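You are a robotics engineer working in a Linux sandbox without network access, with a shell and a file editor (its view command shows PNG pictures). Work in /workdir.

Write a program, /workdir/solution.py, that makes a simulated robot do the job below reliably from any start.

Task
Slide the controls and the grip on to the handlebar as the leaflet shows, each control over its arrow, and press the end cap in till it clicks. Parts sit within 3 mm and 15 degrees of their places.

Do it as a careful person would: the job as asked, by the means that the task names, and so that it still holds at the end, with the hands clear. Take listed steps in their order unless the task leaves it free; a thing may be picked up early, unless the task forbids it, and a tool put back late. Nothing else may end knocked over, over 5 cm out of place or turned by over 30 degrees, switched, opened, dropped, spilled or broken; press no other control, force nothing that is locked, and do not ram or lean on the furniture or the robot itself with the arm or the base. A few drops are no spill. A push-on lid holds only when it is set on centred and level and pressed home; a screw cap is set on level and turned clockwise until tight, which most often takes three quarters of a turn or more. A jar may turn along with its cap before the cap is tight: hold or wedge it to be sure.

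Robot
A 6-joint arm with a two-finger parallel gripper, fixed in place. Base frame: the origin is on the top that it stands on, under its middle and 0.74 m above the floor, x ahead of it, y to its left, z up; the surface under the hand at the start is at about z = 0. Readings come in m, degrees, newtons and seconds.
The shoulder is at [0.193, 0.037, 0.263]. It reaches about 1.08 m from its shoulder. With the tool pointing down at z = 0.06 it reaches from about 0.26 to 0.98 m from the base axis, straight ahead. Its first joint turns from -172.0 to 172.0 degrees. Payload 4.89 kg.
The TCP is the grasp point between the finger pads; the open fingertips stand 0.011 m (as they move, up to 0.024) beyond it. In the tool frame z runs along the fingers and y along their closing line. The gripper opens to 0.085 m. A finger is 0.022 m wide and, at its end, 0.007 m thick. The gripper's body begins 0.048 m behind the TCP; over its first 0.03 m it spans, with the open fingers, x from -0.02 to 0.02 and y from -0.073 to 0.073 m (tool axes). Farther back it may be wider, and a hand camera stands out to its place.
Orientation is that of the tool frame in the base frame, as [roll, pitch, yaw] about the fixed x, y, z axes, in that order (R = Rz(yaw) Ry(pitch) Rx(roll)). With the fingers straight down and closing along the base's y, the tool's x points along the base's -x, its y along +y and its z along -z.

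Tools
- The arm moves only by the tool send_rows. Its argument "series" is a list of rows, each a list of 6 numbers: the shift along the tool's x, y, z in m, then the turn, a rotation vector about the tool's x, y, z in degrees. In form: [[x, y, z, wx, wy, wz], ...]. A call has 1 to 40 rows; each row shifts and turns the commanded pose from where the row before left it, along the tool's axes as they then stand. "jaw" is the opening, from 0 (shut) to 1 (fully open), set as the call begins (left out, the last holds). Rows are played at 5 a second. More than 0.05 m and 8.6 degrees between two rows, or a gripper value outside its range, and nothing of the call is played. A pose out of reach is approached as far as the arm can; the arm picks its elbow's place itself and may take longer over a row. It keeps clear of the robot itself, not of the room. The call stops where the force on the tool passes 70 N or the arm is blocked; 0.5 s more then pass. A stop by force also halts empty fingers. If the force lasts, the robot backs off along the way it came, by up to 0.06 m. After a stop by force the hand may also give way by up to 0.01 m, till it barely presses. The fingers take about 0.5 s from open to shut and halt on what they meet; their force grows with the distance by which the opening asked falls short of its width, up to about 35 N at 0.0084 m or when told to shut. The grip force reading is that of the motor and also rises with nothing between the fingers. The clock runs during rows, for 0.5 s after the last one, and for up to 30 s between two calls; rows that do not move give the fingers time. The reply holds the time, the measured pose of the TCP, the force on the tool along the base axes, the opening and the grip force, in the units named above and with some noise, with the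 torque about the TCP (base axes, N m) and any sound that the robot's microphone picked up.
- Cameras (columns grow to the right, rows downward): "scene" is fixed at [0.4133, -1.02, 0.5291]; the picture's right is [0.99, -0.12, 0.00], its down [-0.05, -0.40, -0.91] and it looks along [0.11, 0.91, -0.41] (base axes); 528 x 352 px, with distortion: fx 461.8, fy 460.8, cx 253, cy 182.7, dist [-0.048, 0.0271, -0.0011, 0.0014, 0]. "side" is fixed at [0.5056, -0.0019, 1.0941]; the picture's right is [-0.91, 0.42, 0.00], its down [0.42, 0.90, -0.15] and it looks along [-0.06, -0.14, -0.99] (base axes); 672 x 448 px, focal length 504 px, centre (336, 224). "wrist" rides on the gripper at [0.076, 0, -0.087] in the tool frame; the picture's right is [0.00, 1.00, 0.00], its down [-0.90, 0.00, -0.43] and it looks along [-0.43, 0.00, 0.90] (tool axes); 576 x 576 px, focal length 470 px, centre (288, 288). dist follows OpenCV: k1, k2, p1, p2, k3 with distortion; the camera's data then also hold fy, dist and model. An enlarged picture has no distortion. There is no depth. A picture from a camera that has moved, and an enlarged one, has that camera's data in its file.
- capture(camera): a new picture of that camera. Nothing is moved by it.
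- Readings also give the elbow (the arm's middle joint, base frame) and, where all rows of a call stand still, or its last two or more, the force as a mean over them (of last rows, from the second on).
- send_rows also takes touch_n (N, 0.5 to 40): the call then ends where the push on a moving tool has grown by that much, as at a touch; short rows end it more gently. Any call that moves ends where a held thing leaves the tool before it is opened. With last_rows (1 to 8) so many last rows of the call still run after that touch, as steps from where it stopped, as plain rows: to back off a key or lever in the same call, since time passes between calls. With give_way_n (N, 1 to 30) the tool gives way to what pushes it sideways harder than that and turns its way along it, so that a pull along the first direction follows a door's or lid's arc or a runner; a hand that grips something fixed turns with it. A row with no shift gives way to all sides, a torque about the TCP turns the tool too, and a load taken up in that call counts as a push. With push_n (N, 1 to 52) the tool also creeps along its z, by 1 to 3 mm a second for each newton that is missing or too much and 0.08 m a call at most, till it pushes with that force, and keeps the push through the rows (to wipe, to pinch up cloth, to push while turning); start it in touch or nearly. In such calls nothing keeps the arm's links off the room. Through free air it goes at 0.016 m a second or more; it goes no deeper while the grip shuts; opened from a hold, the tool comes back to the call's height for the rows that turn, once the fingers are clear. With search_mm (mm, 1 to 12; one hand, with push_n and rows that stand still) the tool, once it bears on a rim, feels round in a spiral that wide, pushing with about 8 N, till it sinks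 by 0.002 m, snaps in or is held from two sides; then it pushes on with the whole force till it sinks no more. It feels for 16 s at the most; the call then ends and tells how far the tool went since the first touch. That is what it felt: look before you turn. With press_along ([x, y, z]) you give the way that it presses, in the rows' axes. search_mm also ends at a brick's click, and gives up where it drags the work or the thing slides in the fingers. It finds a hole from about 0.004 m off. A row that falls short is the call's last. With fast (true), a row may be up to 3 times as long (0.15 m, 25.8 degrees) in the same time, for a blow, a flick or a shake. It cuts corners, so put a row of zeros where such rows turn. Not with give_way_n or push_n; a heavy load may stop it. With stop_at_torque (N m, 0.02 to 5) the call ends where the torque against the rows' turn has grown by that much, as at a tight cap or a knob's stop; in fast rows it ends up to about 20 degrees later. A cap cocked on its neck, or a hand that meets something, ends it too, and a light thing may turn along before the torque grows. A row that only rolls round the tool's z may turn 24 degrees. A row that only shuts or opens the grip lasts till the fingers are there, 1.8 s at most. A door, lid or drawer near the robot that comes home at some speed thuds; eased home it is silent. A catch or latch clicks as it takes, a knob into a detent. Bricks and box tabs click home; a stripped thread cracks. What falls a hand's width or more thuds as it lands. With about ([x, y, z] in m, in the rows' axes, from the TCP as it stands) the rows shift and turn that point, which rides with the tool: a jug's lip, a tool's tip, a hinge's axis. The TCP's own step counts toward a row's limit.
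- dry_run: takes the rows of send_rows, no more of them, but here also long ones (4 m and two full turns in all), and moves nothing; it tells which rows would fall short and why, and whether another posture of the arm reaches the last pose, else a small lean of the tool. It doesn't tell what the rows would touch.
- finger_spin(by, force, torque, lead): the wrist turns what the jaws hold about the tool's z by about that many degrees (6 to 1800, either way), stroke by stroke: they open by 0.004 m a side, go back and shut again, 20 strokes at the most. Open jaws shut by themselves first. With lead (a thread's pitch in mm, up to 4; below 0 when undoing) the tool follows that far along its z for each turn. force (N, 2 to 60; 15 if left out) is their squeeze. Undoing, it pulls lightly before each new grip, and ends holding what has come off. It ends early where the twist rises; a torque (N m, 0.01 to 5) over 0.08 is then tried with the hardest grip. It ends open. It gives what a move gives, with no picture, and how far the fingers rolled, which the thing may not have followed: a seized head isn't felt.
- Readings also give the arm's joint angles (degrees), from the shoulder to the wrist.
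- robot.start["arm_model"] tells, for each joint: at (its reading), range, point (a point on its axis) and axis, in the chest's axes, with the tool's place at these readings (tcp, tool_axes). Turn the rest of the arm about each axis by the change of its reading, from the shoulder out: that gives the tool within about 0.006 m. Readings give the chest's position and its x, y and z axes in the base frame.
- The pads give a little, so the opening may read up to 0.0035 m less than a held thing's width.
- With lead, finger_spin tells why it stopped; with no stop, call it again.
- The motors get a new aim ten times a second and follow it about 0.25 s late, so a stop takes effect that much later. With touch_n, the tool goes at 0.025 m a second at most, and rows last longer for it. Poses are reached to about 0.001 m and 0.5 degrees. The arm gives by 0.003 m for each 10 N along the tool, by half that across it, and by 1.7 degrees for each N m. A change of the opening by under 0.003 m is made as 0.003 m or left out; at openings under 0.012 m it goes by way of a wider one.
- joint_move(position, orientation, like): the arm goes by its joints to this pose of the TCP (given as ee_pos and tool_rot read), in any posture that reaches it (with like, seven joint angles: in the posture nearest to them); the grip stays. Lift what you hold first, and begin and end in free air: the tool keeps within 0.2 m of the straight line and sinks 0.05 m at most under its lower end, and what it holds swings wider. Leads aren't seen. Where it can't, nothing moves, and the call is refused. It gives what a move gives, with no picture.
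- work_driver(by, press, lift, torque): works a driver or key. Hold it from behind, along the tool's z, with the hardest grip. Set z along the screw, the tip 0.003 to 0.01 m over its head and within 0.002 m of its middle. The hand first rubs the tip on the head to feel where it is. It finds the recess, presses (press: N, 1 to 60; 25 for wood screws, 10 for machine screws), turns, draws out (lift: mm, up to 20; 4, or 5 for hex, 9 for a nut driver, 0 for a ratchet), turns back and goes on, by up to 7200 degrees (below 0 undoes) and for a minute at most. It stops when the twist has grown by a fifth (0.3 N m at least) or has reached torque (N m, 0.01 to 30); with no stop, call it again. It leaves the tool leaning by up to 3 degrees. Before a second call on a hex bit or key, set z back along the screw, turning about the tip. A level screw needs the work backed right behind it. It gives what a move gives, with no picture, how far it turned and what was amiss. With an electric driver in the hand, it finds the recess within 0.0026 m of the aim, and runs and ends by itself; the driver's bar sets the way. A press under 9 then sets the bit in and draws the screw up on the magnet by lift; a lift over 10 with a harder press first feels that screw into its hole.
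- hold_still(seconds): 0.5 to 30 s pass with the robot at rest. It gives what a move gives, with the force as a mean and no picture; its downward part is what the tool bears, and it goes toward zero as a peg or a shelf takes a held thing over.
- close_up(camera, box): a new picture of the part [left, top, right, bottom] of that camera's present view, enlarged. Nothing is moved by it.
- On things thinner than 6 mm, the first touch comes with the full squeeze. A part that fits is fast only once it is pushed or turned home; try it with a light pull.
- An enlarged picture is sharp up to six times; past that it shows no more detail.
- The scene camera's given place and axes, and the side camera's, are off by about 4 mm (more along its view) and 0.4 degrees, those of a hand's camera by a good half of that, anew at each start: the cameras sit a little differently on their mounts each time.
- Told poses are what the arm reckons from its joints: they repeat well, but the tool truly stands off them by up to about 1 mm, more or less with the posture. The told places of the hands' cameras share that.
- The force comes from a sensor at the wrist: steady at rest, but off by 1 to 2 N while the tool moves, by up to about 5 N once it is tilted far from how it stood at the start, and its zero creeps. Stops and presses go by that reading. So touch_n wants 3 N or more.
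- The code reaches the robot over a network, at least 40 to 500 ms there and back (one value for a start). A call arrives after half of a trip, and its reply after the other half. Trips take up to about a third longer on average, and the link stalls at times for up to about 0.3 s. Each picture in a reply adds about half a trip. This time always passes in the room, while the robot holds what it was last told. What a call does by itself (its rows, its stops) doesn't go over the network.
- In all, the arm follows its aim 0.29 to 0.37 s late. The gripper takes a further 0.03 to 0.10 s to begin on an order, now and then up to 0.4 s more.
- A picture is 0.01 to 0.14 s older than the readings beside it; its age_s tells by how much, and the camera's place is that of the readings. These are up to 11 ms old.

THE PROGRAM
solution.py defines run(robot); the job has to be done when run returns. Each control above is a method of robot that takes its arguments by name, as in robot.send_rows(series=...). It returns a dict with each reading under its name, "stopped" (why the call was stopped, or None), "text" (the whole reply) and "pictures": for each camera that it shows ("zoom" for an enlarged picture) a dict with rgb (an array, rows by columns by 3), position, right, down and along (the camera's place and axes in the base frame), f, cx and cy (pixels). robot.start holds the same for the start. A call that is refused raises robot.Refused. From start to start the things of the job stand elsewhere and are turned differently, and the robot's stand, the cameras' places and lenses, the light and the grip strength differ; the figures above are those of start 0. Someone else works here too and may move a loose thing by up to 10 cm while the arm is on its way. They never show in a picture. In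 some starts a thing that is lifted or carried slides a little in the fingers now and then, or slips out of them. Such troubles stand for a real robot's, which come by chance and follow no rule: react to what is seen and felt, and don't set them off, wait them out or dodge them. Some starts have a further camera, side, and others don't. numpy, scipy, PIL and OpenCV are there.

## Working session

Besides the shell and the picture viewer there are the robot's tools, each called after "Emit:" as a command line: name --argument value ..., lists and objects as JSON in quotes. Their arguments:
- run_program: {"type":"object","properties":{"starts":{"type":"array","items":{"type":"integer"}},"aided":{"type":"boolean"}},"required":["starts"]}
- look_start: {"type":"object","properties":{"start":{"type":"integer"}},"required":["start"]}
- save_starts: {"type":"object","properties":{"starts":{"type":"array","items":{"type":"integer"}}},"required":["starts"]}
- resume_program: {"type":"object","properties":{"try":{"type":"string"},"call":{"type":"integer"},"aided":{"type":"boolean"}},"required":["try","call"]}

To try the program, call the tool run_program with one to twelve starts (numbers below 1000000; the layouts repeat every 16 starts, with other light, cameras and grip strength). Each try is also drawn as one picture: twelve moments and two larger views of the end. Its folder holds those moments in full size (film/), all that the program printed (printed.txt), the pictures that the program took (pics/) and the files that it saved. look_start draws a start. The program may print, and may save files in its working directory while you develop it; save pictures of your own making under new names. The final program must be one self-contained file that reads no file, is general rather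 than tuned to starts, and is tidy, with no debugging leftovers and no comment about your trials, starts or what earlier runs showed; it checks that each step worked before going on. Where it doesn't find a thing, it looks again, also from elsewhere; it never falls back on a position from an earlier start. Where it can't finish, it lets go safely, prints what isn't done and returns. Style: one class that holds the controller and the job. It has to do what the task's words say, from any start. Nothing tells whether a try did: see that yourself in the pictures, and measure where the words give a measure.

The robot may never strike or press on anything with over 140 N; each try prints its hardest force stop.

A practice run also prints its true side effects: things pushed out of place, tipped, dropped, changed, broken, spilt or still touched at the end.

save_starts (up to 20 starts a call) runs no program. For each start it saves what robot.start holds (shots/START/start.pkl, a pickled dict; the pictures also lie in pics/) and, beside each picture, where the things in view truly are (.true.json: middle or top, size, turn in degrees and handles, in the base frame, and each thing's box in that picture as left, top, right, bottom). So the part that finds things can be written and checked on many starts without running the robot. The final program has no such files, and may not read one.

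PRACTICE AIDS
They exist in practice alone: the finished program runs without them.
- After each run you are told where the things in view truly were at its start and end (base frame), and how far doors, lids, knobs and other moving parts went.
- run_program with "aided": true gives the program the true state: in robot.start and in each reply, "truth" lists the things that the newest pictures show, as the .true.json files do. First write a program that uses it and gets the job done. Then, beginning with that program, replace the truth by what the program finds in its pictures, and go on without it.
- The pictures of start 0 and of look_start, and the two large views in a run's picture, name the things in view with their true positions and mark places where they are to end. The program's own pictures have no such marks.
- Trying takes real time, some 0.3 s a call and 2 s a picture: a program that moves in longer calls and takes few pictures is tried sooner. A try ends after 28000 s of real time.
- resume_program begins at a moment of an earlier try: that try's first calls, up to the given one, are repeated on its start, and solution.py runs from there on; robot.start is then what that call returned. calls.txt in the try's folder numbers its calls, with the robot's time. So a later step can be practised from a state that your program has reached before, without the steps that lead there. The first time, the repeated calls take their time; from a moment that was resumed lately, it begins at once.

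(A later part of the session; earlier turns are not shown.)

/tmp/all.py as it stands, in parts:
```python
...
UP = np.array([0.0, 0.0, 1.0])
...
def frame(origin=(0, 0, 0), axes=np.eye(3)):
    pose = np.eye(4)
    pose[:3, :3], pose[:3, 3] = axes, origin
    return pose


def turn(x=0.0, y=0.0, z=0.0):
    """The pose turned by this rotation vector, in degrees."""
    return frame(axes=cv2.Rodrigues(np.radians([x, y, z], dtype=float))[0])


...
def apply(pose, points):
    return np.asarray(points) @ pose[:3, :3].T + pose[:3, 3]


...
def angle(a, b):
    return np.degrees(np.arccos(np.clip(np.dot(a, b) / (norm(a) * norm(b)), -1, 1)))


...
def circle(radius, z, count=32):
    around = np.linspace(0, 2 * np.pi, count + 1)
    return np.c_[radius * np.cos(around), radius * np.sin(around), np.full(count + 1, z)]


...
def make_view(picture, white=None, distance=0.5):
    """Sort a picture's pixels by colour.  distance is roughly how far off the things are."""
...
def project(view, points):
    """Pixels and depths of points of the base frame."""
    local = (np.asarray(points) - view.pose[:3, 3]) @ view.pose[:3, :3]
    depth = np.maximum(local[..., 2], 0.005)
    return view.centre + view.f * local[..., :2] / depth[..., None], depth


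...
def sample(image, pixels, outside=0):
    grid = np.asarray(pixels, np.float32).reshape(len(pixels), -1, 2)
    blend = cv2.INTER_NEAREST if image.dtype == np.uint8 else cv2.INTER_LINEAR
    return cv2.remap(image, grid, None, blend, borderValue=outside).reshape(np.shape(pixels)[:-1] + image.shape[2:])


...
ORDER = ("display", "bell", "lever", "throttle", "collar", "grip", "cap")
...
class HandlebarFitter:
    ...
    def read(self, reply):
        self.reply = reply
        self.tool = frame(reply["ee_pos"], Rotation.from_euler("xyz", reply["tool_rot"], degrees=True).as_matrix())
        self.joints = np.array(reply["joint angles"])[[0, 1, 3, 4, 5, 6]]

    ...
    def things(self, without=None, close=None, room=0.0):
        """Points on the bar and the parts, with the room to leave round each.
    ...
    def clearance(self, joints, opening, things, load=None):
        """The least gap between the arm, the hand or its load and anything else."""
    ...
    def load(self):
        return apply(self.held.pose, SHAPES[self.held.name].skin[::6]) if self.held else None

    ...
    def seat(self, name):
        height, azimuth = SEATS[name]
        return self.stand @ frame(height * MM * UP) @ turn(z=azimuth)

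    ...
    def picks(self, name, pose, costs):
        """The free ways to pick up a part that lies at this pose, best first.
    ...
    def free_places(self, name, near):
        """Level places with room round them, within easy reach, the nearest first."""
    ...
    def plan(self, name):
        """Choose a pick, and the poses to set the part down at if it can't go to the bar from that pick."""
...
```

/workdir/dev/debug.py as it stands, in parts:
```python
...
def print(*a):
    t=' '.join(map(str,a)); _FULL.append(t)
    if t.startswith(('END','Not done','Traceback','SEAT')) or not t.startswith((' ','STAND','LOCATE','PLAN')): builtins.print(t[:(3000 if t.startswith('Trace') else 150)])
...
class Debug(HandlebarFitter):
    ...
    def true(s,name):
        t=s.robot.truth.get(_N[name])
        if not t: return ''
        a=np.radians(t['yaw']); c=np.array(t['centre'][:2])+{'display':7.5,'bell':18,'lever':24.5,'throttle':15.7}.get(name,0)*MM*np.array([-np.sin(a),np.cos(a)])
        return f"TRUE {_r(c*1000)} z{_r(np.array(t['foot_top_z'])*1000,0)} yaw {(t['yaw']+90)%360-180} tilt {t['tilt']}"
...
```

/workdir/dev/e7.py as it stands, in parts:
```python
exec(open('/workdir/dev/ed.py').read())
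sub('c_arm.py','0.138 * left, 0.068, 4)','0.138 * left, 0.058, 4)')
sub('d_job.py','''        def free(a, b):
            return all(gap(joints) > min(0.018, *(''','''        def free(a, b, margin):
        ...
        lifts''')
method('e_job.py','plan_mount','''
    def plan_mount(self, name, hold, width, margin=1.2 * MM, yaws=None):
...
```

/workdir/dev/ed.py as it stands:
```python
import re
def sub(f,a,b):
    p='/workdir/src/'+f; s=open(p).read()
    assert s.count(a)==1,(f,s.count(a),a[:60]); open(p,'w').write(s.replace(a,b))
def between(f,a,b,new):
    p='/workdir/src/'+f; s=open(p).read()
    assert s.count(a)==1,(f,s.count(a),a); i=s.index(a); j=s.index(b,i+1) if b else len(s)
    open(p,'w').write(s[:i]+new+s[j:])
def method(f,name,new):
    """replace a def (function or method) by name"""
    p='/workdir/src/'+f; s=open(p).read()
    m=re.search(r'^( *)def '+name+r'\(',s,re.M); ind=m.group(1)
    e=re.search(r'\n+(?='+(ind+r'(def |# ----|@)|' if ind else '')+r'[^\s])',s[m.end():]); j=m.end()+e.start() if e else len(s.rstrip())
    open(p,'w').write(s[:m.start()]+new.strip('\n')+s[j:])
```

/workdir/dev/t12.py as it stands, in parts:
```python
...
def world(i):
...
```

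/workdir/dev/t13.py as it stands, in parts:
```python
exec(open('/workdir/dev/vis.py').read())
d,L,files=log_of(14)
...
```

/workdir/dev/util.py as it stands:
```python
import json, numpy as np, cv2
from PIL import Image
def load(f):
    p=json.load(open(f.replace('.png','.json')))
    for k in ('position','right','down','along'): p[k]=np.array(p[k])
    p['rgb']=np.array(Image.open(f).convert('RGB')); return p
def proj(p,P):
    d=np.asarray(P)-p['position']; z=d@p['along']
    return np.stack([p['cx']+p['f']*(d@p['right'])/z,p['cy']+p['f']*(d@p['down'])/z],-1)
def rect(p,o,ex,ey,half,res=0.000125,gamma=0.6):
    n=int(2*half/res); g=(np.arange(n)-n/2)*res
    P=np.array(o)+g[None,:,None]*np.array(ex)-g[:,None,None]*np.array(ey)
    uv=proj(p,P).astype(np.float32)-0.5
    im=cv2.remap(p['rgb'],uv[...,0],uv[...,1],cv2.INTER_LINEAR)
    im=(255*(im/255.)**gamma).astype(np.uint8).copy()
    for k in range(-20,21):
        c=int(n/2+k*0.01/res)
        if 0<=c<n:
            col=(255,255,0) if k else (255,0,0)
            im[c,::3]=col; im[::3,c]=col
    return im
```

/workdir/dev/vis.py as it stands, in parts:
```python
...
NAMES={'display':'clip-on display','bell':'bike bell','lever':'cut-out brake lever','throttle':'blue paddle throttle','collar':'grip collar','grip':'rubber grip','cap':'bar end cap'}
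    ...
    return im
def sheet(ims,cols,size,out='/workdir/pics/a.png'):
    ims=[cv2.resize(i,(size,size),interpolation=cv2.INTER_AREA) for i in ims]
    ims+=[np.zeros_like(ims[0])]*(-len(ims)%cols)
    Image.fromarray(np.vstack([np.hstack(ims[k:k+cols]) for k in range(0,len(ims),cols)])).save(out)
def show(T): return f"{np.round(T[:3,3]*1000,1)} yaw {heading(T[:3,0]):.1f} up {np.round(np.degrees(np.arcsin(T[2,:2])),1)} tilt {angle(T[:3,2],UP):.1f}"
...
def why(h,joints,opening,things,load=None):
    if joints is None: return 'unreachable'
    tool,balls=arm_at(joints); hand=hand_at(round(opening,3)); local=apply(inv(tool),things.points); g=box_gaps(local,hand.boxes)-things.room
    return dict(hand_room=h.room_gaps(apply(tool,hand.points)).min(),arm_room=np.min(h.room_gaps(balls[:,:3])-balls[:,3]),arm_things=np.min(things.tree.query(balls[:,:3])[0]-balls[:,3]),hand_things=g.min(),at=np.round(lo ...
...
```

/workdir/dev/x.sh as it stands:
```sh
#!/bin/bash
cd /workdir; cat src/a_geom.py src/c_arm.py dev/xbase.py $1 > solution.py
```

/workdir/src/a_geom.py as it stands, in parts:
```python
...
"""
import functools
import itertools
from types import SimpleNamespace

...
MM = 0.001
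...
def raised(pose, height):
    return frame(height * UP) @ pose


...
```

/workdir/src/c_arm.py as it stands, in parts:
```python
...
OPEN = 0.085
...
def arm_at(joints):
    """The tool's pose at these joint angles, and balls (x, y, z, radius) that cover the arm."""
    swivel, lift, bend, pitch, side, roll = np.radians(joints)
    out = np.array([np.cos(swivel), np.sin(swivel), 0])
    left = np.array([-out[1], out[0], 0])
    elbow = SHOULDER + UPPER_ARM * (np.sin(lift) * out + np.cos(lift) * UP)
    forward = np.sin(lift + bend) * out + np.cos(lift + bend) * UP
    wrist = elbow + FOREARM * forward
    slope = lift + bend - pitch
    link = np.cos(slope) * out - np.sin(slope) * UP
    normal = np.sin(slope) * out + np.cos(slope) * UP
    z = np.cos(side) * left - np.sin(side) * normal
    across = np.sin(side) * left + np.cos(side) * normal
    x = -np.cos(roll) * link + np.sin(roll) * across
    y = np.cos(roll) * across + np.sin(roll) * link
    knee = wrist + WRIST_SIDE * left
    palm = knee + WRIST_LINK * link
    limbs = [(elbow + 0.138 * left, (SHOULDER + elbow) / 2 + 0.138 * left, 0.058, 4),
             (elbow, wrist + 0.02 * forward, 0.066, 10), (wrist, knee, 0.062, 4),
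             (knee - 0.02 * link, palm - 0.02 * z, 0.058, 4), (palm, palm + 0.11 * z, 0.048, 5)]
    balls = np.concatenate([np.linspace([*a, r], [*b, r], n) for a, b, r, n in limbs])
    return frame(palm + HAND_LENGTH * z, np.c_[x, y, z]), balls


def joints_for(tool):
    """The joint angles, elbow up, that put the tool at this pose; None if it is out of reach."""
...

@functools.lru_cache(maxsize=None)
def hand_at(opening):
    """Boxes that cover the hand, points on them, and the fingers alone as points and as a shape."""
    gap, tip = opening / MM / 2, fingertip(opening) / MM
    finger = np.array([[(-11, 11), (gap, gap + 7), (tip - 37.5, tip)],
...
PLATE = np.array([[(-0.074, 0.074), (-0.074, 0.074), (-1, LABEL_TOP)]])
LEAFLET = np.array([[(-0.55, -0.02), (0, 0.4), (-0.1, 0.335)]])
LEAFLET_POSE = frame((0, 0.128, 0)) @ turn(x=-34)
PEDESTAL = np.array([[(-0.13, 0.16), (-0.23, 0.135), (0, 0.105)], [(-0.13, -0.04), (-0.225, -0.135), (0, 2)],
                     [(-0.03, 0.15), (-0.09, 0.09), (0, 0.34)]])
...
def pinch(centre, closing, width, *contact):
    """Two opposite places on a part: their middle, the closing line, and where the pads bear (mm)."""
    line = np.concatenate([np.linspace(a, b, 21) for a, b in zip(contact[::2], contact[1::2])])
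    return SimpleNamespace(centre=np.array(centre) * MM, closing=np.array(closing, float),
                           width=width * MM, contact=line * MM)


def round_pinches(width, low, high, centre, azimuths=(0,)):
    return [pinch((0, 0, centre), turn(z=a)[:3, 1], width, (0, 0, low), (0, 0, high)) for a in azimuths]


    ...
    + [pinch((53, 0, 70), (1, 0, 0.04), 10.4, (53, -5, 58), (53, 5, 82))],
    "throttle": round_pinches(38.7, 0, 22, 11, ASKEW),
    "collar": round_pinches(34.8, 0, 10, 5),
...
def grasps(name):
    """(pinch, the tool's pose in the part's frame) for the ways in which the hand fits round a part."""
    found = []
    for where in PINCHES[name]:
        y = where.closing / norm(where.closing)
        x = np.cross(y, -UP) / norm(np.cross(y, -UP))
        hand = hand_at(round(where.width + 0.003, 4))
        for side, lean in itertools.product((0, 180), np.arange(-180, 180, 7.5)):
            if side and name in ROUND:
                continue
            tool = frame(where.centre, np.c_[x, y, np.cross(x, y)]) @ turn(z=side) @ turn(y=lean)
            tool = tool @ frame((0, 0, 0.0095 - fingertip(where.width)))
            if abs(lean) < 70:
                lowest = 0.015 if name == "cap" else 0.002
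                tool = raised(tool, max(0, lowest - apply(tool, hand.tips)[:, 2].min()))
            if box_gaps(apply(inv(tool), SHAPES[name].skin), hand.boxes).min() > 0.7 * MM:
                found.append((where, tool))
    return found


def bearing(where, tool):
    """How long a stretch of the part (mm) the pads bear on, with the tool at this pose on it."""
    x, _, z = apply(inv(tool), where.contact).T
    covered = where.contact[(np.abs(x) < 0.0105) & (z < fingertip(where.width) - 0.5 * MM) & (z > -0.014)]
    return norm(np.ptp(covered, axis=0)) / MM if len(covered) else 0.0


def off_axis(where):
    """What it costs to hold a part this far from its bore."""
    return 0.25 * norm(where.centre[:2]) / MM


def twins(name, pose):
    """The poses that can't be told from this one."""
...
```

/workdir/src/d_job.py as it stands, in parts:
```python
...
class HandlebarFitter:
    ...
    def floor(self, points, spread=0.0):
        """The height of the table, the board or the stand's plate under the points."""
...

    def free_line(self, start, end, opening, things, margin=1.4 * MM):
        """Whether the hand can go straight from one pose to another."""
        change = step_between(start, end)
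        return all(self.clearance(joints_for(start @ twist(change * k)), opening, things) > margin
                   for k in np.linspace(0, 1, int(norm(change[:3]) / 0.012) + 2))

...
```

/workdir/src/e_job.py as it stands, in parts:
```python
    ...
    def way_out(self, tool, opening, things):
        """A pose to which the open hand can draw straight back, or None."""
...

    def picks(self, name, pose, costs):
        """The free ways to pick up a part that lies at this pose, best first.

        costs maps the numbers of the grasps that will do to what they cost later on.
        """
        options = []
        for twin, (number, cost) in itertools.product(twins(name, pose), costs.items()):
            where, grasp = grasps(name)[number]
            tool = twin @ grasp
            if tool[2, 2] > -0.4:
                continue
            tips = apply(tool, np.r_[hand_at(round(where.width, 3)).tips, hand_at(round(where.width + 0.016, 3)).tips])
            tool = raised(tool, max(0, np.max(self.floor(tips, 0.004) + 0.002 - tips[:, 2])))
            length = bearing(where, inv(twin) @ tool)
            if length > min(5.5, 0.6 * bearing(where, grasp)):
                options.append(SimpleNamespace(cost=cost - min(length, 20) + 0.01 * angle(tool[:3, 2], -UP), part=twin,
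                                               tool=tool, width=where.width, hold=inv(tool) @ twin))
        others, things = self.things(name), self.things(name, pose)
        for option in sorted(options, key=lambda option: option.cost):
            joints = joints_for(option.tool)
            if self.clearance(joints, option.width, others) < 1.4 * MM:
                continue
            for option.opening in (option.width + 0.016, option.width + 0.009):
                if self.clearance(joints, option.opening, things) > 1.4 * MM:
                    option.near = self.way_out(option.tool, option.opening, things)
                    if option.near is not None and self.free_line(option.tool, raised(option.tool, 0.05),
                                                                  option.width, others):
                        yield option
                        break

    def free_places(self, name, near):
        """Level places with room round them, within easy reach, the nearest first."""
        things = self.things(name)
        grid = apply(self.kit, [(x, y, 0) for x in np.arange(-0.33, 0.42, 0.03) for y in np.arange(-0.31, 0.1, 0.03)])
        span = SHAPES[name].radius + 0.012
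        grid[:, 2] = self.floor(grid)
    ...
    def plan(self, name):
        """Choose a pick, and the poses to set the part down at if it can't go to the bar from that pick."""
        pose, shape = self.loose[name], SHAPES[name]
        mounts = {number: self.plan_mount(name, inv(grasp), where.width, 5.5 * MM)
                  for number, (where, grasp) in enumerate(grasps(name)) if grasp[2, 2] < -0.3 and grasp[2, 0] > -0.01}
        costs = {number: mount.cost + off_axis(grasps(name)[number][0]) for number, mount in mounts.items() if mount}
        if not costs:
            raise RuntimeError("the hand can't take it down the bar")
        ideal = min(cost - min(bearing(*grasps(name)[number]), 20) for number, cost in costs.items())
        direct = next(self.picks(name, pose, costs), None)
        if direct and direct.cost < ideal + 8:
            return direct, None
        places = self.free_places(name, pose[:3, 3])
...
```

```bash
cd /workdir; python3 - <<'EOF'
exec(open('/workdir/dev/vis.py').read())
import os
ims=[]
for i in range(36):
  for c in ('scene','side'):
    f=f'shots/{i}/pics/000_{c}.png'
    if not os.path.exists(f): continue
    p=load(f); v=make_view(p); H,W=v.labels.shape
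    P,D=project(v,[(-.085,-.18,z) for z in np.arange(.1,.91,.1)])
    ok=(P[:,0]>0)&(P[:,0]<W)&(P[:,1]>0)&(P[:,1]<H)&(D>.05)
    if ok[4]:
        im=np.clip(p['rgb']*1.5,0,255).astype(np.uint8).copy()
        for z,q in zip(range(1,10),P): cv2.putText(im,f'.{z}',tuple(np.round(q).astype(int).tolist()),0,.4,(255,0,0))
        cv2.putText(im,f'{i}{c}',(5,20),0,.6,(255,0,0)); ims.append(cv2.resize(im,(600,400)))
print(len(ims)); ims=ims[:6]
ims+=[ims[0]*0]*(-len(ims)%3)
Image.fromarray(np.vstack([np.hstack(ims[k:k+3]) for k in range(0,len(ims),3)])).save('pics/a.png')
EOF
```

```text
14
```

View /workdir/pics/a.png

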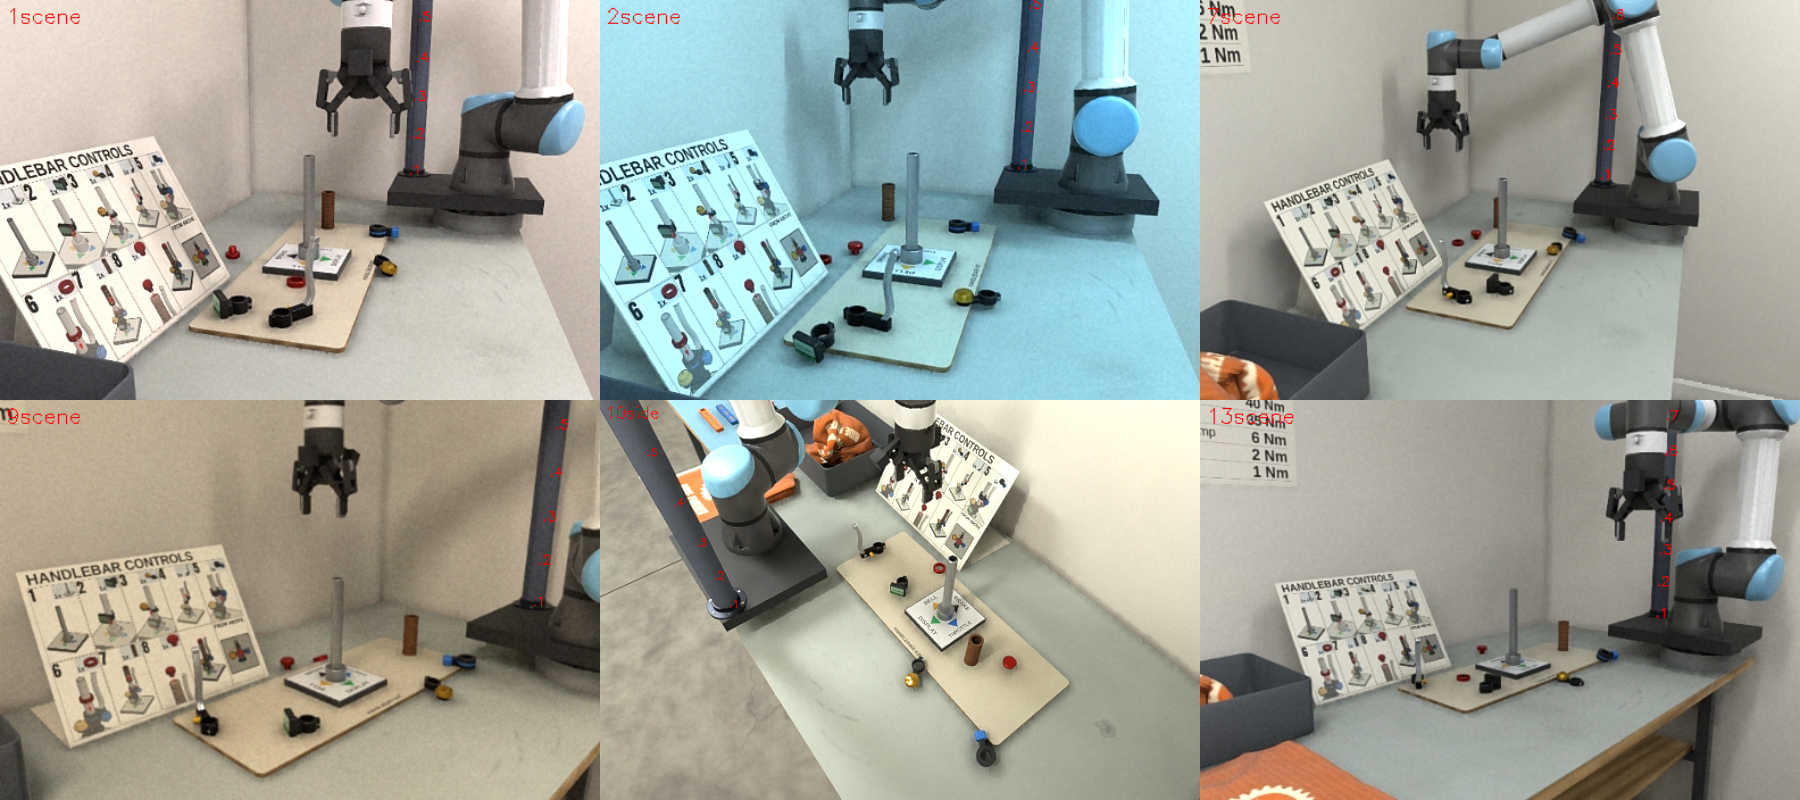

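```bash
cd /workdir; python3 - <<'EOF'
exec(open('/workdir/dev/vis.py').read())
import os
from scipy.optimize import least_squares
obs=[]
for i in range(36):
  for c in ('scene','side'):
    f=f'shots/{i}/pics/000_{c}.png'
    if not os.path.exists(f): continue
    p=load(f); v=make_view(p); H,W=v.labels.shape; g=p['rgb'].astype(np.float32).mean(2)
    for z in (.2,.25,.3,.35,.4):
        C=np.array([-.088,-.183,z]); d=np.cross(UP,C-v.pose[:3,3]); d/=norm(d); s=np.arange(-.05,.0501,.001)
        P,D=project(v,C+s[:,None]*d); pr=sample(g,P[None],np.nan)[0]
        if np.isnan(pr).any() or D.min()<.1: continue
        dark=pr<(pr[50]+min(pr[:5].mean(),pr[-5:].mean()))/2
        if dark[:8].any() or dark[-8:].any() or min(pr[:5].mean(),pr[-5:].mean())<1.5*pr[50]: continue
        obs.append((d[0],d[1],s[dark].min(),s[dark].max()))
o=np.array(obs); print(len(o),'width',np.percentile(o[:,3]-o[:,2],[20,50,80]))
r=least_squares(lambda x:o[:,:2]@x-(o[:,2]+o[:,3])/2,[0,0],loss='soft_l1',f_scale=.003); print(r.x+[-.088,-.183],np.std(r.fun))
EOF
```

```text
68 width [0.048  0.0495 0.0506]
[-0.08356874 -0.17066289] 0.005448243276578747
```

```bash
cd /workdir; python3 - <<'EOF'
exec(open('/workdir/dev/ed.py').read())
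sub('c_arm.py','[(-0.13, -0.04), (-0.225, -0.135), (0, 2)]','[(-0.109, -0.059), (-0.198, -0.148), (0, 2)]')
sub('c_arm.py','0.02 * forward, 0.066, 10)','0.02 * forward, 0.059, 10)')
EOF
cat > dev/t14.py <<'EOF'
import sys; A=sys.argv[1:]; sys.argv=sys.argv[:1]; __name__='x'
exec(open('/workdir/dev/t12.py').read())
def mm(d): return {k:(round(float(v)*1000,1) if isinstance(v,float) else v) for k,v in d.items()} if isinstance(d,dict) else d
for i,n in ((2,'collar'),(3,'bell'),(11,'bell'),(9,'throttle')):
    h=world(i)
    for m in ORDER[:ORDER.index(n)]: del h.loose[m]; h.fitted[m]=h.seat(m)
    pose=h.loose[n]; print('layout',i,n,show(inv(h.kit)@pose),show(pose))
    P=list(h.picks(n,pose,{k:0 for k in range(len(grasps(n)))})); print(' picks',len(P),'places',np.round(h.free_places(n,pose[:3,3]),2).tolist())
    try: h.plan(n); print('OK')
    except RuntimeError as e: print(e)
    if not P:
        T=h.things(n,pose); best=[]
        for tw in twins(n,pose):
          for w,g in grasps(n):
            t=tw@g
            if t[2,2]<-.6: best.append((h.clearance(joints_for(t),w.width+.009,T),round(angle(t[:3,2],-UP)),mm(why(h,joints_for(t),w.width+.009,T))))
        for b in sorted(best,key=lambda b:-b[0])[:3]: print('  ',b)
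EOF
python3 dev/t14.py
```

```text
layout 2 collar [ -4. 179.   0.] yaw -176.0 up [0. 0.] tilt 0.0 [ 444. -514.    0.] yaw 4.0 up [0. 0.] tilt 0.0
 picks 0 places [[0.62, -0.26, 0.01], [0.62, -0.38, 0.01], [0.26, -0.38, 0.01], [0.53, -0.14, 0.0]]
the hand can't get at it
   (np.float64(0.0012176574610427808), 15, {'hand_room': 1.2, 'arm_room': 19.8, 'arm_things': 37.9, 'hand_things': 4.6, 'at': [1.0, 17.0, 17.0], 'self': 139.2})
   (np.float64(0.0012176574610427808), 15, {'hand_room': 1.2, 'arm_room': 19.8, 'arm_things': 37.9, 'hand_things': 4.6, 'at': [-1.0, -17.0, 17.0], 'self': 145.6})
   (np.float64(0.0006756735141545782), 52, {'hand_room': 0.7, 'arm_room': 46.9, 'arm_things': 7.2, 'hand_things': 0.8, 'at': [24.0, 44.0, -30.0], 'self': 185.4})
layout 3 bell [-137.1 -159.6    0. ] yaw 175.0 up [0. 0.] tilt 0.0 [ 175.4 -322.9    0. ] yaw 85.0 up [0. 0.] tilt 0.0
 picks 0 places [[0.14, -0.49, 0.0], [0.03, -0.49, 0.0], [0.08, -0.58, 0.0], [0.08, -0.4, 0.0]]
the hand can't get at it
   (np.float64(0.0016815228719179913), 30, {'hand_room': 2.6, 'arm_room': 5.3, 'arm_things': 91.9, 'hand_things': 1.7, 'at': [12.0, -24.0, 24.0], 'self': 146.1})
   (np.float64(0.001681522871917927), 30, {'hand_room': 2.6, 'arm_room': 5.3, 'arm_things': 91.9, 'hand_things': 1.7, 'at': [-12.0, 24.0, 24.0], 'self': 146.1})
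   (np.float64(0.0006134215596774108), 30, {'hand_room': 0.6, 'arm_room': 25.2, 'arm_things': 91.4, 'hand_things': 4.6, 'at': [-4.0, -15.0, 21.0], 'self': 134.0})
layout 11 bell [  11.8 -155.4    0. ] yaw -5.0 up [0. 0.] tilt 0.0 [ 460.4 -277.2    0. ] yaw -50.0 up [0. 0.] tilt 0.0
 picks 0 places [[0.45, -0.31, 0.0], [0.47, -0.42, 0.0], [0.36, -0.4, 0.0], [0.34, -0.29, 0.0]]
the hand can't get at it
   (np.float64(0.0012538592263106052), 30, {'hand_room': 1.3, 'arm_room': 74.9, 'arm_things': 77.2, 'hand_things': 1.7, 'at': [-13.0, 24.0, 0.0], 'self': 145.5})
   (np.float64(0.0012538592263106052), 30, {'hand_room': 1.3, 'arm_room': 74.9, 'arm_things': 77.2, 'hand_things': 1.7, 'at': [13.0, -24.0, 0.0], 'self': 145.5})
   (np.float64(0.0001637564087526213), 30, {'hand_room': 0.2, 'arm_room': 75.7, 'arm_things': 26.6, 'hand_things': 1.7, 'at': [-12.0, 24.0, 24.0], 'self': 89.8})
layout 9 throttle [ 274.3 -135.3    9. ] yaw 122.0 up [0. 0.] tilt 0.0 [ 165.7 -199.7    9. ] yaw -58.0 up [0. 0.] tilt 0.0
 picks 0 places [[0.53, -0.14, 0.0], [0.56, -0.03, 0.0], [0.05, -0.41, 0.0], [0.65, -0.14, 0.0]]
the hand can't get at it
   (np.float64(-0.012309079178463966), 23, {'hand_room': -12.3, 'arm_room': 8.6, 'arm_things': 68.0, 'hand_things': 4.7, 'at': [15.0, 21.0, 2.0], 'self': 96.7})
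   (np.float64(-0.012309079178464022), 23, {'hand_room': -12.3, 'arm_room': 8.6, 'arm_things': 68.0, 'hand_things': 4.7, 'at': [-15.0, -21.0, 2.0], 'self': 71.0})
   (np.float64(-0.012419903629761836), 30, {'hand_room': -12.4, 'arm_room': 33.6, 'arm_things': 64.3, 'hand_things': 3.9, 'at': [-13.0, -21.0, 1.0], 'self': 61.6})
```

```bash
cd /workdir; cat > dev/t15.py <<'EOF'
exec(open('/workdir/dev/vis.py').read())
ims=[]
B=np.array([[(-0.125,0.15),(-0.215,0.125),(0.06,0.1)]])
for i,c in ((1,'scene'),(9,'scene'),(13,'scene'),(0,'side'),(12,'side'),(10,'side')):
    p=load(f'shots/{i}/pics/000_{c}.png'); v=make_view(p); K=4
    im=cv2.resize(np.clip(p['rgb']*1.7,0,255).astype(np.uint8),None,fx=K,fy=K,interpolation=cv2.INTER_CUBIC)
    def line(P,col):
        P=project(v,P); P=(P[0][P[1]>0.05]+.5)*K
        if len(P)>1: cv2.polylines(im,[np.round(P).astype(np.int32)],False,col,1,cv2.LINE_AA)
    for box in B:
        C=np.array(list(itertools.product(*box)))
        for a in range(8):
            for bit in (1,2,4):
                if not a&bit: line(np.linspace(C[a],C[a|bit],30),(255,0,0))
    line(circle(.11,0),(0,255,0))
    u,w=(project(v,(0.02,-.05,.06))[0]*K).astype(int); im=cv2.copyMakeBorder(im,500,500,500,500,0)
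    ims.append(cv2.resize(im[w+500-330:w+500+330,u+500-450:u+500+450],(600,440),interpolation=cv2.INTER_AREA))
Image.fromarray(np.vstack([np.hstack(ims[k:k+3]) for k in range(0,len(ims),3)])).save('pics/a.png')
EOF
python3 dev/t15.py
```

```text
(no output)
```

View /workdir/pics/a.png

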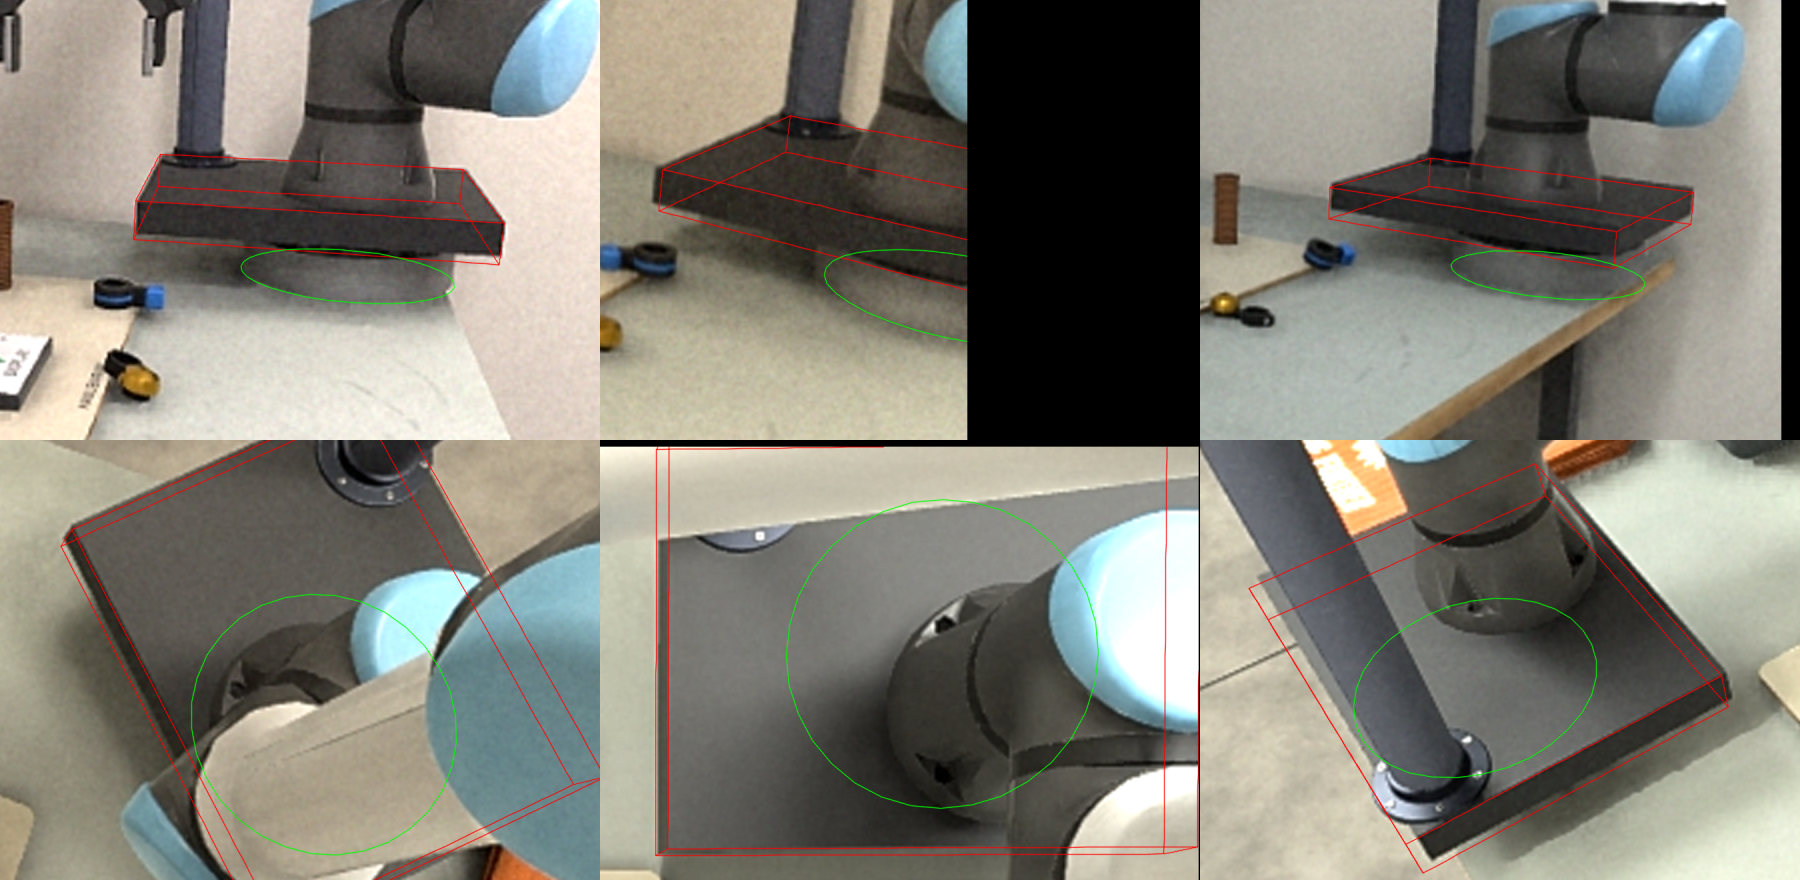

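```bash
cd /workdir; python3 - <<'EOF'
exec(open('/workdir/dev/vis.py').read())
for i in range(16):
    d={}
    for j in (i,i+16,i+32):
      if j<36:
        for f in glob.glob(f'shots/{j}/pics/*.true.json'):
            for o in json.load(open(f))['things']: d[o['name']]=o
    if 'handlebar stand' not in d: continue
    o=d['handlebar stand']; K=frame([*o['centre'][:2],0])@turn(z=o['yaw']); s=f"{i} {o['centre'][:2]} {o['yaw']} "
    for n,t in d.items():
        if n not in NAMES.values() and 'stand' not in n: s+=f"| {n[-8:]} {np.round(apply(inv(K),t['centre'])*1000).astype(int).tolist()} {t['yaw']-o['yaw']:.0f} {t['size'] if i<2 else ''}"
    print(s)
EOF
```

```text
0 [0.562, -0.159] -45.0 |  leaflet [-295, 241, 133] -1 [0.42, 0.193, 0.265]| it board [0, -10, 5] 0 [0.62, 0.24, 0.009]
1 [0.44, -0.335] -180.0 | it board [0, -10, 5] 0 [0.62, 0.24, 0.009]|  leaflet [-300, 235, 133] 357 [0.42, 0.193, 0.265]
2 [0.44, -0.335] -180.0 | it board [0, -10, 4] 0 |  leaflet [-270, 240, 133] 360 
3 [0.335, -0.46] -90.0 | it board [0, -10, 5] 0 |  leaflet [-325, 232, 133] 0 Traceback (most recent call last):
  File "<stdin>", line 11, in <module>
KeyError: 'yaw'
```

```bash
cd /workdir; python3 - <<'EOF'
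exec(open('/workdir/dev/vis.py').read())
for i in range(16):
    d={}
    for j in (i,i+16,i+32):
      if j<36:
        for f in glob.glob(f'shots/{j}/pics/*.true.json'):
            for o in json.load(open(f))['things']: d[o['name']]=o
    if 'handlebar stand' not in d: continue
    o=d['handlebar stand']; K=frame([*o['centre'][:2],0])@turn(z=o['yaw']); s=f"{i} {o['centre'][:2]} {o['yaw']} "
    for n,t in d.items():
        if n not in NAMES.values() and 'stand' not in n and 'board' not in n: s+=f"| {n[-18:]} {np.round(apply(inv(K),t['centre'])*1000).astype(int).tolist()} {(t.get('yaw',0)-o['yaw']+180)%360-180:.0f}" if 'centre' in t else str(t)
    print(s)
EOF
```

```text
0 [0.562, -0.159] -45.0 | handlebar leaflet [-295, 241, 133] -1
1 [0.44, -0.335] -180.0 | handlebar leaflet [-300, 235, 133] -3
2 [0.44, -0.335] -180.0 | handlebar leaflet [-270, 240, 133] 0
3 [0.335, -0.46] -90.0 | handlebar leaflet [-325, 232, 133] 0
4 [0.598, -0.124] -45.0 | handlebar leaflet [-271, 240, 133] 0| range shop t-shirt [-762, 177, 46] 45| shirt crate [-770, 165, 55] 0
5 [0.527, -0.053] -45.0 | handlebar leaflet [-244, 240, 133] 1
6 [0.598, -0.124] -45.0 | handlebar leaflet [-283, 239, 133] 0
7 [0.44, -0.335] -180.0 | handlebar leaflet [-273, 234, 133] -1
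8 [0.527, -0.194] -45.0 | handlebar leaflet [-255, 235, 133] 3| range shop t-shirt [-760, 177, 46] 45
9 [0.44, -0.335] -180.0 | handlebar leaflet [-265, 233, 133] -1
10 [0.335, -0.46] -90.0 | handlebar leaflet [-300, 240, 133] -2
11 [0.562, -0.159] -45.0 | handlebar leaflet [-263, 238, 133] 2
12 [0.285, -0.51] -90.0 
14 [0.598, -0.124] -45.0 | handlebar leaflet [-298, 236, 133] 4
15 [0.491, -0.088] -45.0 | handlebar leaflet [-301, 239, 133] 0
```

```bash
cd /workdir; cat > dev/e8.py <<'EOF'
exec(open('/workdir/dev/ed.py').read())
between('c_arm.py','LEAFLET = np.array','\n\n\n# -----','''LEAFLET = np.array([[(-0.55, -0.027), (0, 0.4), (-0.1, 0.335)]])
LEAFLET_POSE = frame((0, 0.128, 0)) @ turn(x=-34)
PEDESTAL = np.array([[(-0.12, 0.154), (-0.219, 0.125), (0.06, 0.103)], [(-0.115, 0.115), (-0.115, 0.115), (0, 0.06)],
                     [(-0.109, -0.059), (-0.198, -0.148), (0, 2)], [(-0.03, 0.15), (-0.09, 0.09), (0, 0.34)]])''')
between('c_arm.py','ASKEW = ','\n\n\n@functools','''def lengthwise(low, high, half_width, bottom, top):
    x, z = (low + high) / 2, (bottom + top) / 2
    return [pinch((x, 0, z), (1, 0, 0), high - low, (x, 0, bottom), (x, 0, top), (x, -half_width, z), (x, half_width, z))]


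def endwise(radius, height):
    z = height / 2
    return [pinch((0, 0, z), (0, 0, 1), height, (0, -radius, z), (0, radius, z), (-radius, 0, z), (radius, 0, z))]


ASKEW = (0, -20, 20, -38, 38)
PINCHES = {
    "display": [pinch((29.2, 0, 21), (0, 1, 0), 41.8, (26, 0, 3), (26, 0, 31), (32.5, 0, 3), (32.5, 0, 31))]
    + round_pinches(30.8, 0, 20, 10) + lengthwise(-21.3, 36.3, 4, 2, 18) + endwise(15, 20),
    "bell": round_pinches(30.8, 0, 14, 7, ASKEW) + lengthwise(-21.3, 56.6, 4, 2, 12) + endwise(15, 14)
    + [pinch((39.9, 0, 10), (0, 1, 0), 33.5, (39.9, 0, 7), (39.9, 0, 13))],
    "lever": round_pinches(30.8, 0, 20, 10, ASKEW) + lengthwise(-21.3, 55.4, 4, 2, 18) + endwise(15, 20)
    + [pinch((53, 0, 70), (1, 0, 0.04), 10.4, (53, -5, 58), (53, 5, 82))],
    "throttle": round_pinches(38.7, 0, 22, 11, ASKEW) + lengthwise(-19.35, 49.7, 7, 3, 18) + endwise(19, 22),
    "collar": round_pinches(34.8, 0, 10, 5) + endwise(17, 10),
    "grip": round_pinches(32.6, 0, 90, 76) + round_pinches(32, 0, 90, 45),
    "cap": round_pinches(32, 14, 22, 20) + round_pinches(16.6, 3, 14, 7),
}''')
sub('c_arm.py','''        x = np.cross(y, -UP) / norm(np.cross(y, -UP))
''','''        x = np.cross(y, -UP) / norm(y[:2]) if y[2] < 1 else np.array([1.0, 0, 0])
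''')
sub('c_arm.py','''            if abs(lean) < 70:
                lowest = 0.015 if name == "cap" else 0.002
''','''            if abs(lean) < 70 and y[2] < 1:
                lowest = 0.015 if name == "cap" else 0.002
''')
method('c_arm.py','off_axis','''
def off_axis(where):
    """What it costs to hold a part by these places rather than close to its bore."""
    return 0.25 * (norm(where.centre[:2]) / MM + max(0, where.width / MM - 45))
''')
method('e_job.py','picks','''
    def picks(self, name, pose, costs):
        """The free ways to pick up a part that lies at this pose, best first.

        costs maps the numbers of the grasps that will do to what they cost later on.
        """
        queue = []
        for twin, (number, cost) in itertools.product(twins(name, pose), costs.items()):
            where, grasp = grasps(name)[number]
            tool = twin @ grasp
            if tool[2, 2] < -0.4:
                cost += 0.01 * angle(tool[:3, 2], -UP)
                queue += [(cost + tight - min(bearing(where, grasp), 20), len(queue) + k, None,
                           SimpleNamespace(cost=cost + tight, part=twin, tool=tool, where=where, width=where.width,
                                           opening=min(where.width + slack, OPEN), slack=slack))
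                          for k, (slack, tight) in enumerate(((0.016, 0), (0.009, 0.5), (0.0055, 3)))]
        others, things = self.things(name), self.things(name, pose)
        heapq.heapify(queue)
        while queue:
            _, number, lifted, pick = heapq.heappop(queue)
            if not lifted:
                full = bearing(pick.where, inv(pick.part) @ pick.tool)
                tips = apply(pick.tool, np.concatenate([hand_at(round(w, 3)).tips for w in (pick.width, pick.opening)]))
                pick.tool = raised(pick.tool, max(0, np.max(self.floor(tips, pick.slack / 4) + 0.002 - tips[:, 2])))
                length = bearing(pick.where, inv(pick.part) @ pick.tool)
                if length > min(5.5, 0.6 * full):
                    pick.cost -= min(length, 20)
                    heapq.heappush(queue, (pick.cost, number, True, pick))
                continue
            joints = joints_for(pick.tool)
            if min(self.clearance(joints, pick.width, others), self.clearance(joints, pick.opening, things)) > 1.2 * MM:
                pick.near, pick.hold = self.way_out(pick.tool, pick.opening, things), inv(pick.tool) @ pick.part
                if pick.near is not None and self.free_line(pick.tool, raised(pick.tool, 0.05), pick.width, others):
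                    yield pick
''')
sub('a_geom.py','import functools\n','import functools\nimport heapq\n')
sub('d_job.py','margin=1.4 * MM):','margin=1.2 * MM):')
sub('e_job.py','if grasp[2, 2] < -0.3 and grasp[2, 0] > -0.01}','if grasp[2, 2] < -0.3 and grasp[2, 0] > -0.01}')
EOF
python3 dev/e8.py; cat > dev/pall.sh <<'EOF'
cd /workdir; (timeout 570 python3 dev/t12.py 0 1 2 3 4 5 6 7 > /tmp/p1.txt 2>&1 & timeout 570 python3 dev/t12.py 8 9 10 11 12 13 14 15 > /tmp/p2.txt 2>&1; wait); cat /tmp/p1.txt /tmp/p2.txt | grep -v "to \[" | sed -e 's/ q \[.*\]//' -e 's/cost //' -e 's/open 16//' -e 's/lean /L/g' -e 's/mount /m/' -e 's/ drop /d/' -e 's/az -\?0 //' | awk '/^layout/{printf "\n%s ",$0;next}{printf "|%s",$0}' | tr -s ' '
EOF
python3 dev/t14.py; bash dev/pall.sh
```

```text
layout 2 collar [ -4. 179.   0.] yaw -176.0 up [0. 0.] tilt 0.0 [ 444. -514.    0.] yaw 4.0 up [0. 0.] tilt 0.0
 picks 36 places [[0.62, -0.26, 0.01], [0.62, -0.38, 0.01], [0.26, -0.38, 0.01], [0.53, -0.14, 0.0]]
OK
layout 3 bell [-137.1 -159.6    0. ] yaw 175.0 up [0. 0.] tilt 0.0 [ 175.4 -322.9    0. ] yaw 85.0 up [0. 0.] tilt 0.0
 picks 111 places [[0.14, -0.49, 0.0], [0.03, -0.49, 0.0], [0.08, -0.58, 0.0], [0.08, -0.4, 0.0]]
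OK
layout 11 bell [  11.8 -155.4    0. ] yaw -5.0 up [0. 0.] tilt 0.0 [ 460.4 -277.2    0. ] yaw -50.0 up [0. 0.] tilt 0.0
 picks 76 places [[0.45, -0.31, 0.0], [0.47, -0.42, 0.0], [0.36, -0.4, 0.0], [0.34, -0.29, 0.0]]
OK
layout 9 throttle [ 274.3 -135.3    9. ] yaw 122.0 up [0. 0.] tilt 0.0 [ 165.7 -199.7    9. ] yaw -58.0 up [0. 0.] tilt 0.0
 picks 0 places [[0.53, -0.14, 0.0], [0.56, -0.03, 0.0], [0.05, -0.41, 0.0], [0.65, -0.14, 0.0]]
the hand can't get at it
   (np.float64(0.0028622087140023397), 23, {'hand_room': 2.9, 'arm_room': 8.6, 'arm_things': 68.0, 'hand_things': 4.7, 'at': [-15.0, -21.0, 2.0], 'self': 71.0})
   (np.float64(0.0028622087140023397), 23, {'hand_room': 2.9, 'arm_room': 8.6, 'arm_things': 68.0, 'hand_things': 4.7, 'at': [15.0, 21.0, 2.0], 'self': 96.7})
   (np.float64(0.0028082164648248215), 30, {'hand_room': 2.8, 'arm_room': 38.9, 'arm_things': 44.7, 'hand_things': 4.7, 'at': [5.0, 19.0, 19.0], 'self': 95.6})

layout 0 | display -4.7 L60 az -90 m5.5d0 L60 3.4| bell -4.7 L52 az 142 m5.3d12 L52 7.0| lever -15.9 L-7 az 160 RESTAGE 8.1| lever -12.9 L52 az -160 m2.5d4 L53 2.6| throttle -17.1 L52 m1.1d0 L53 8.2| collar -4.9 L52 m1.1d0 L53 4.9| grip -20.0 L0 m0.0d0 L0 1.3| cap -5.0 L7 m0.2d0 L7 1.2
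layout 1 | display -17.0 L0 RESTAGE 5.5| display -14.4 L52 az -180 m1.1d0 L52 2.7| bell -4.0 L52 m6.0d14 L52 6.6| lever -10.9 L45 az 160 m4.6d10 L45 2.4| throttle -16.4 L52 az -142 m1.8d0 L52 7.0| collar -4.9 L52 m1.1d0 L52 6.2| grip -20.0 L0 m0.0d0 L0 4.2| cap -5.9 L-52 RESTAGE 1.9| cap -3.4 L-45 m0.9d0 L45 1.9
layout 2 | display -17.0 L0 RESTAGE 5.2| display -14.4 L52 az -180 m1.1d0 L52 2.7| bell -4.0 L52 m6.0d14 L52 7.0| lever -10.9 L45 az 160 m4.6d10 L45 2.6| throttle -17.1 L52 az -180 m1.1d0 L52 7.5| collar -4.5 L45 m1.0d0 L45 6.8| grip -20.0 L0 m0.0d0 L0 4.3| cap -6.4 L0 m0.0d0 L0 1.8
layout 3 | display -17.0 L0 RESTAGE 5.6| display -14.3 L52 az -180 m1.1d0 L52 2.5| bell 0.7 L52 az 160 open 9 m4.6d10 L52 6.3| lever -11.0 L45 az -160 m4.5d10 L45 2.8| throttle -14.1 L52 az -142 m4.1d0 L53 6.7| collar -4.9 L52 m1.1d0 L52 5.2| grip -20.0 L0 m0.0d0 L0 1.8| cap -6.4 L0 m0.0d0 L0 0.8
layout 4 | display -14.3 L52 az -180 m1.1d0 L52 2.9| bell -4.0 L52 az -160 m6.0d14 L52 6.3| lever -11.0 L45 az -160 m4.5d10 L45 2.8| throttle -13.9 L-38 az 142 RESTAGE 9.1| throttle -17.1 L52 m1.1d0 L52 6.9| collar -4.9 L52 m1.1d0 L52 5.4| grip -20.0 L0 m0.0d0 L0 1.6| cap -6.4 L0 m0.0d0 L0 1.0
layout 5 | display -11.2 L45 m1.1d0 L45 2.8| bell -4.0 L52 az -160 m6.0d14 L53 7.0| lever -5.4 L45 az -92 m0.9d0 L45 2.5| throttle -17.1 L52 m1.1d0 L52 6.5| collar -4.9 L53 m1.1d0 L52 5.2| grip -16.4 L-23 m1.4d0 L68 1.9| cap -6.4 L0 m0.0d0 L0 0.8
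layout 6 | display -17.0 L0 RESTAGE 6.9| display -14.3 L52 az -180 m1.1d0 L52 2.9| bell -4.7 L52 az 142 m5.3d12 L52 7.3| lever -12.1 L52 az 160 m3.4d4 L52 3.0| throttle -17.1 L52 az -20 m1.1d0 L52 7.4| collar -4.4 L52 open 9 m1.1d0 L53 6.0| grip -20.0 L0 m0.0d0 L0 1.7| cap -6.4 L0 m0.0d0 L0 0.8
layout 7 | display -14.4 L52 az -180 m1.1d0 L53 3.0| bell -4.0 L52 m6.0d14 L52 7.5| lever -12.0 L52 az 160 m3.5d4 L52 2.7| throttle -17.0 L52 az -160 m1.1d0 L52 7.9| collar -4.5 L45 m1.0d0 L45 6.8| grip -20.0 L0 m0.0d0 L0 4.3| cap -6.4 L0 m0.0d0 L0 1.8
layout 8 | display -11.2 L45 m1.0d0 L45 2.9| bell -4.7 L52 az 142 m5.3d12 L52 6.8| lever -11.0 L45 az 160 m4.6d10 L45 4.1| throttle -15.5 L52 az -142 m2.7d0 L52 7.6| collar -4.9 L53 m1.1d0 L52 4.4| grip -16.4 L-23 m1.4d0 L68 1.3| cap -6.4 L0 m0.0d0 L0 0.5
layout 9 | display -10.3 L45 m1.9d0 L45 2.6| bell -4.0 L52 m6.0d14 L52 6.6| lever -12.0 L52 az 160 m3.5d4 L52 2.4| throttle FAIL the hand can't get at it 12.9| collar -4.9 L52 m1.1d0 L52 6.2| grip -20.0 L0 m0.0d0 L0 4.1| cap -6.4 L0 m0.0d0 L0 1.7
layout 10 | display -14.3 L53 az -180 m1.1d0 L52 2.6| bell -11.2 L0 RESTAGE 11.5| bell -4.7 L52 az 142 m5.3d12 L53 6.6| lever -11.0 L45 az -160 m4.5d10 L45 2.9| throttle -19.8 L0 RESTAGE 10.7| throttle -17.1 L52 m1.1d0 L52 6.7| collar -4.9 L52 m1.1d0 L52 5.4| grip -20.0 L0 m0.0d0 L0 1.7| cap -6.4 L0 m0.0d0 L0 0.8
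layout 11 | display -17.0 L0 RESTAGE 5.9| display -11.5 L52 az -180 m3.9d8 L52 2.6| bell -4.8 L30 az -38 open 9 RESTAGE 10.0| bell -4.7 L52 az 142 m5.3d12 L52 6.7| lever -6.3 L-45 az 92 RESTAGE 6.2| lever -12.9 L52 az -160 m2.5d4 L52 2.7| throttle -17.1 L52 m1.1d0 L52 6.3| collar -4.9 L52 m1.1d0 L52 4.8| grip -20.0 L0 m0.0d0 L0 1.0| cap -4.0 L52 m1.1d0 L52 0.7
layout 12 | display -11.2 L45 m1.0d0 L45 2.3| bell -4.7 L52 az 142 m5.3d12 L52 7.1| lever -15.9 L-7 az -180 RESTAGE 8.9| lever -12.9 L52 az -160 m2.5d4 L52 2.5| throttle -14.8 L52 az -142 m3.3d0 L52 7.4| collar -4.9 L52 m1.1d0 L53 4.9| grip -20.0 L0 m0.0d0 L0 1.4| cap -6.4 L0 m0.0d0 L0 0.6
layout 13 | display -14.4 L52 az -180 m1.1d0 L52 3.0| bell -3.3 L53 az 160 m6.7d14 L53 6.8| lever -15.9 L-7 az -180 RESTAGE 6.4| lever -12.0 L52 az 160 m3.5d4 L52 2.8| throttle -17.0 L52 az -160 m1.1d0 L52 7.6| collar -4.9 L52 m1.1d0 L52 7.1| grip -20.0 L0 m0.0d0 L0 4.6| cap -6.4 L0 m0.0d0 L0 1.9
layout 14 | display -14.3 L52 az -180 m1.1d0 L52 3.0| bell -2.4 L60 az 160 m6.8d16 L60 7.3| lever -10.9 L45 az 160 m4.6d10 L45 3.0| throttle -13.9 L52 az -142 m4.3d0 L52 7.5| collar -4.9 L52 m1.1d0 L52 5.6| grip -20.0 L0 m0.0d0 L0 1.8| cap -6.4 L0 m0.0d0 L0 0.8
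layout 15 | display -11.2 L45 m1.0d0 L45 3.0| bell -4.7 L52 az 142 m5.3d12 L53 6.9| lever -12.9 L52 az -160 m2.5d4 L52 2.4| throttle -18.7 L0 RESTAGE 9.8| throttle -17.1 L52 m1.1d0 L52 6.2| collar -1.6 L45 open 5 m0.9d0 L45 6.3| grip -20.0 L0 m0.0d0 L0 1.7| cap -6.4 L0 m0.0d0 L0 0.8
```

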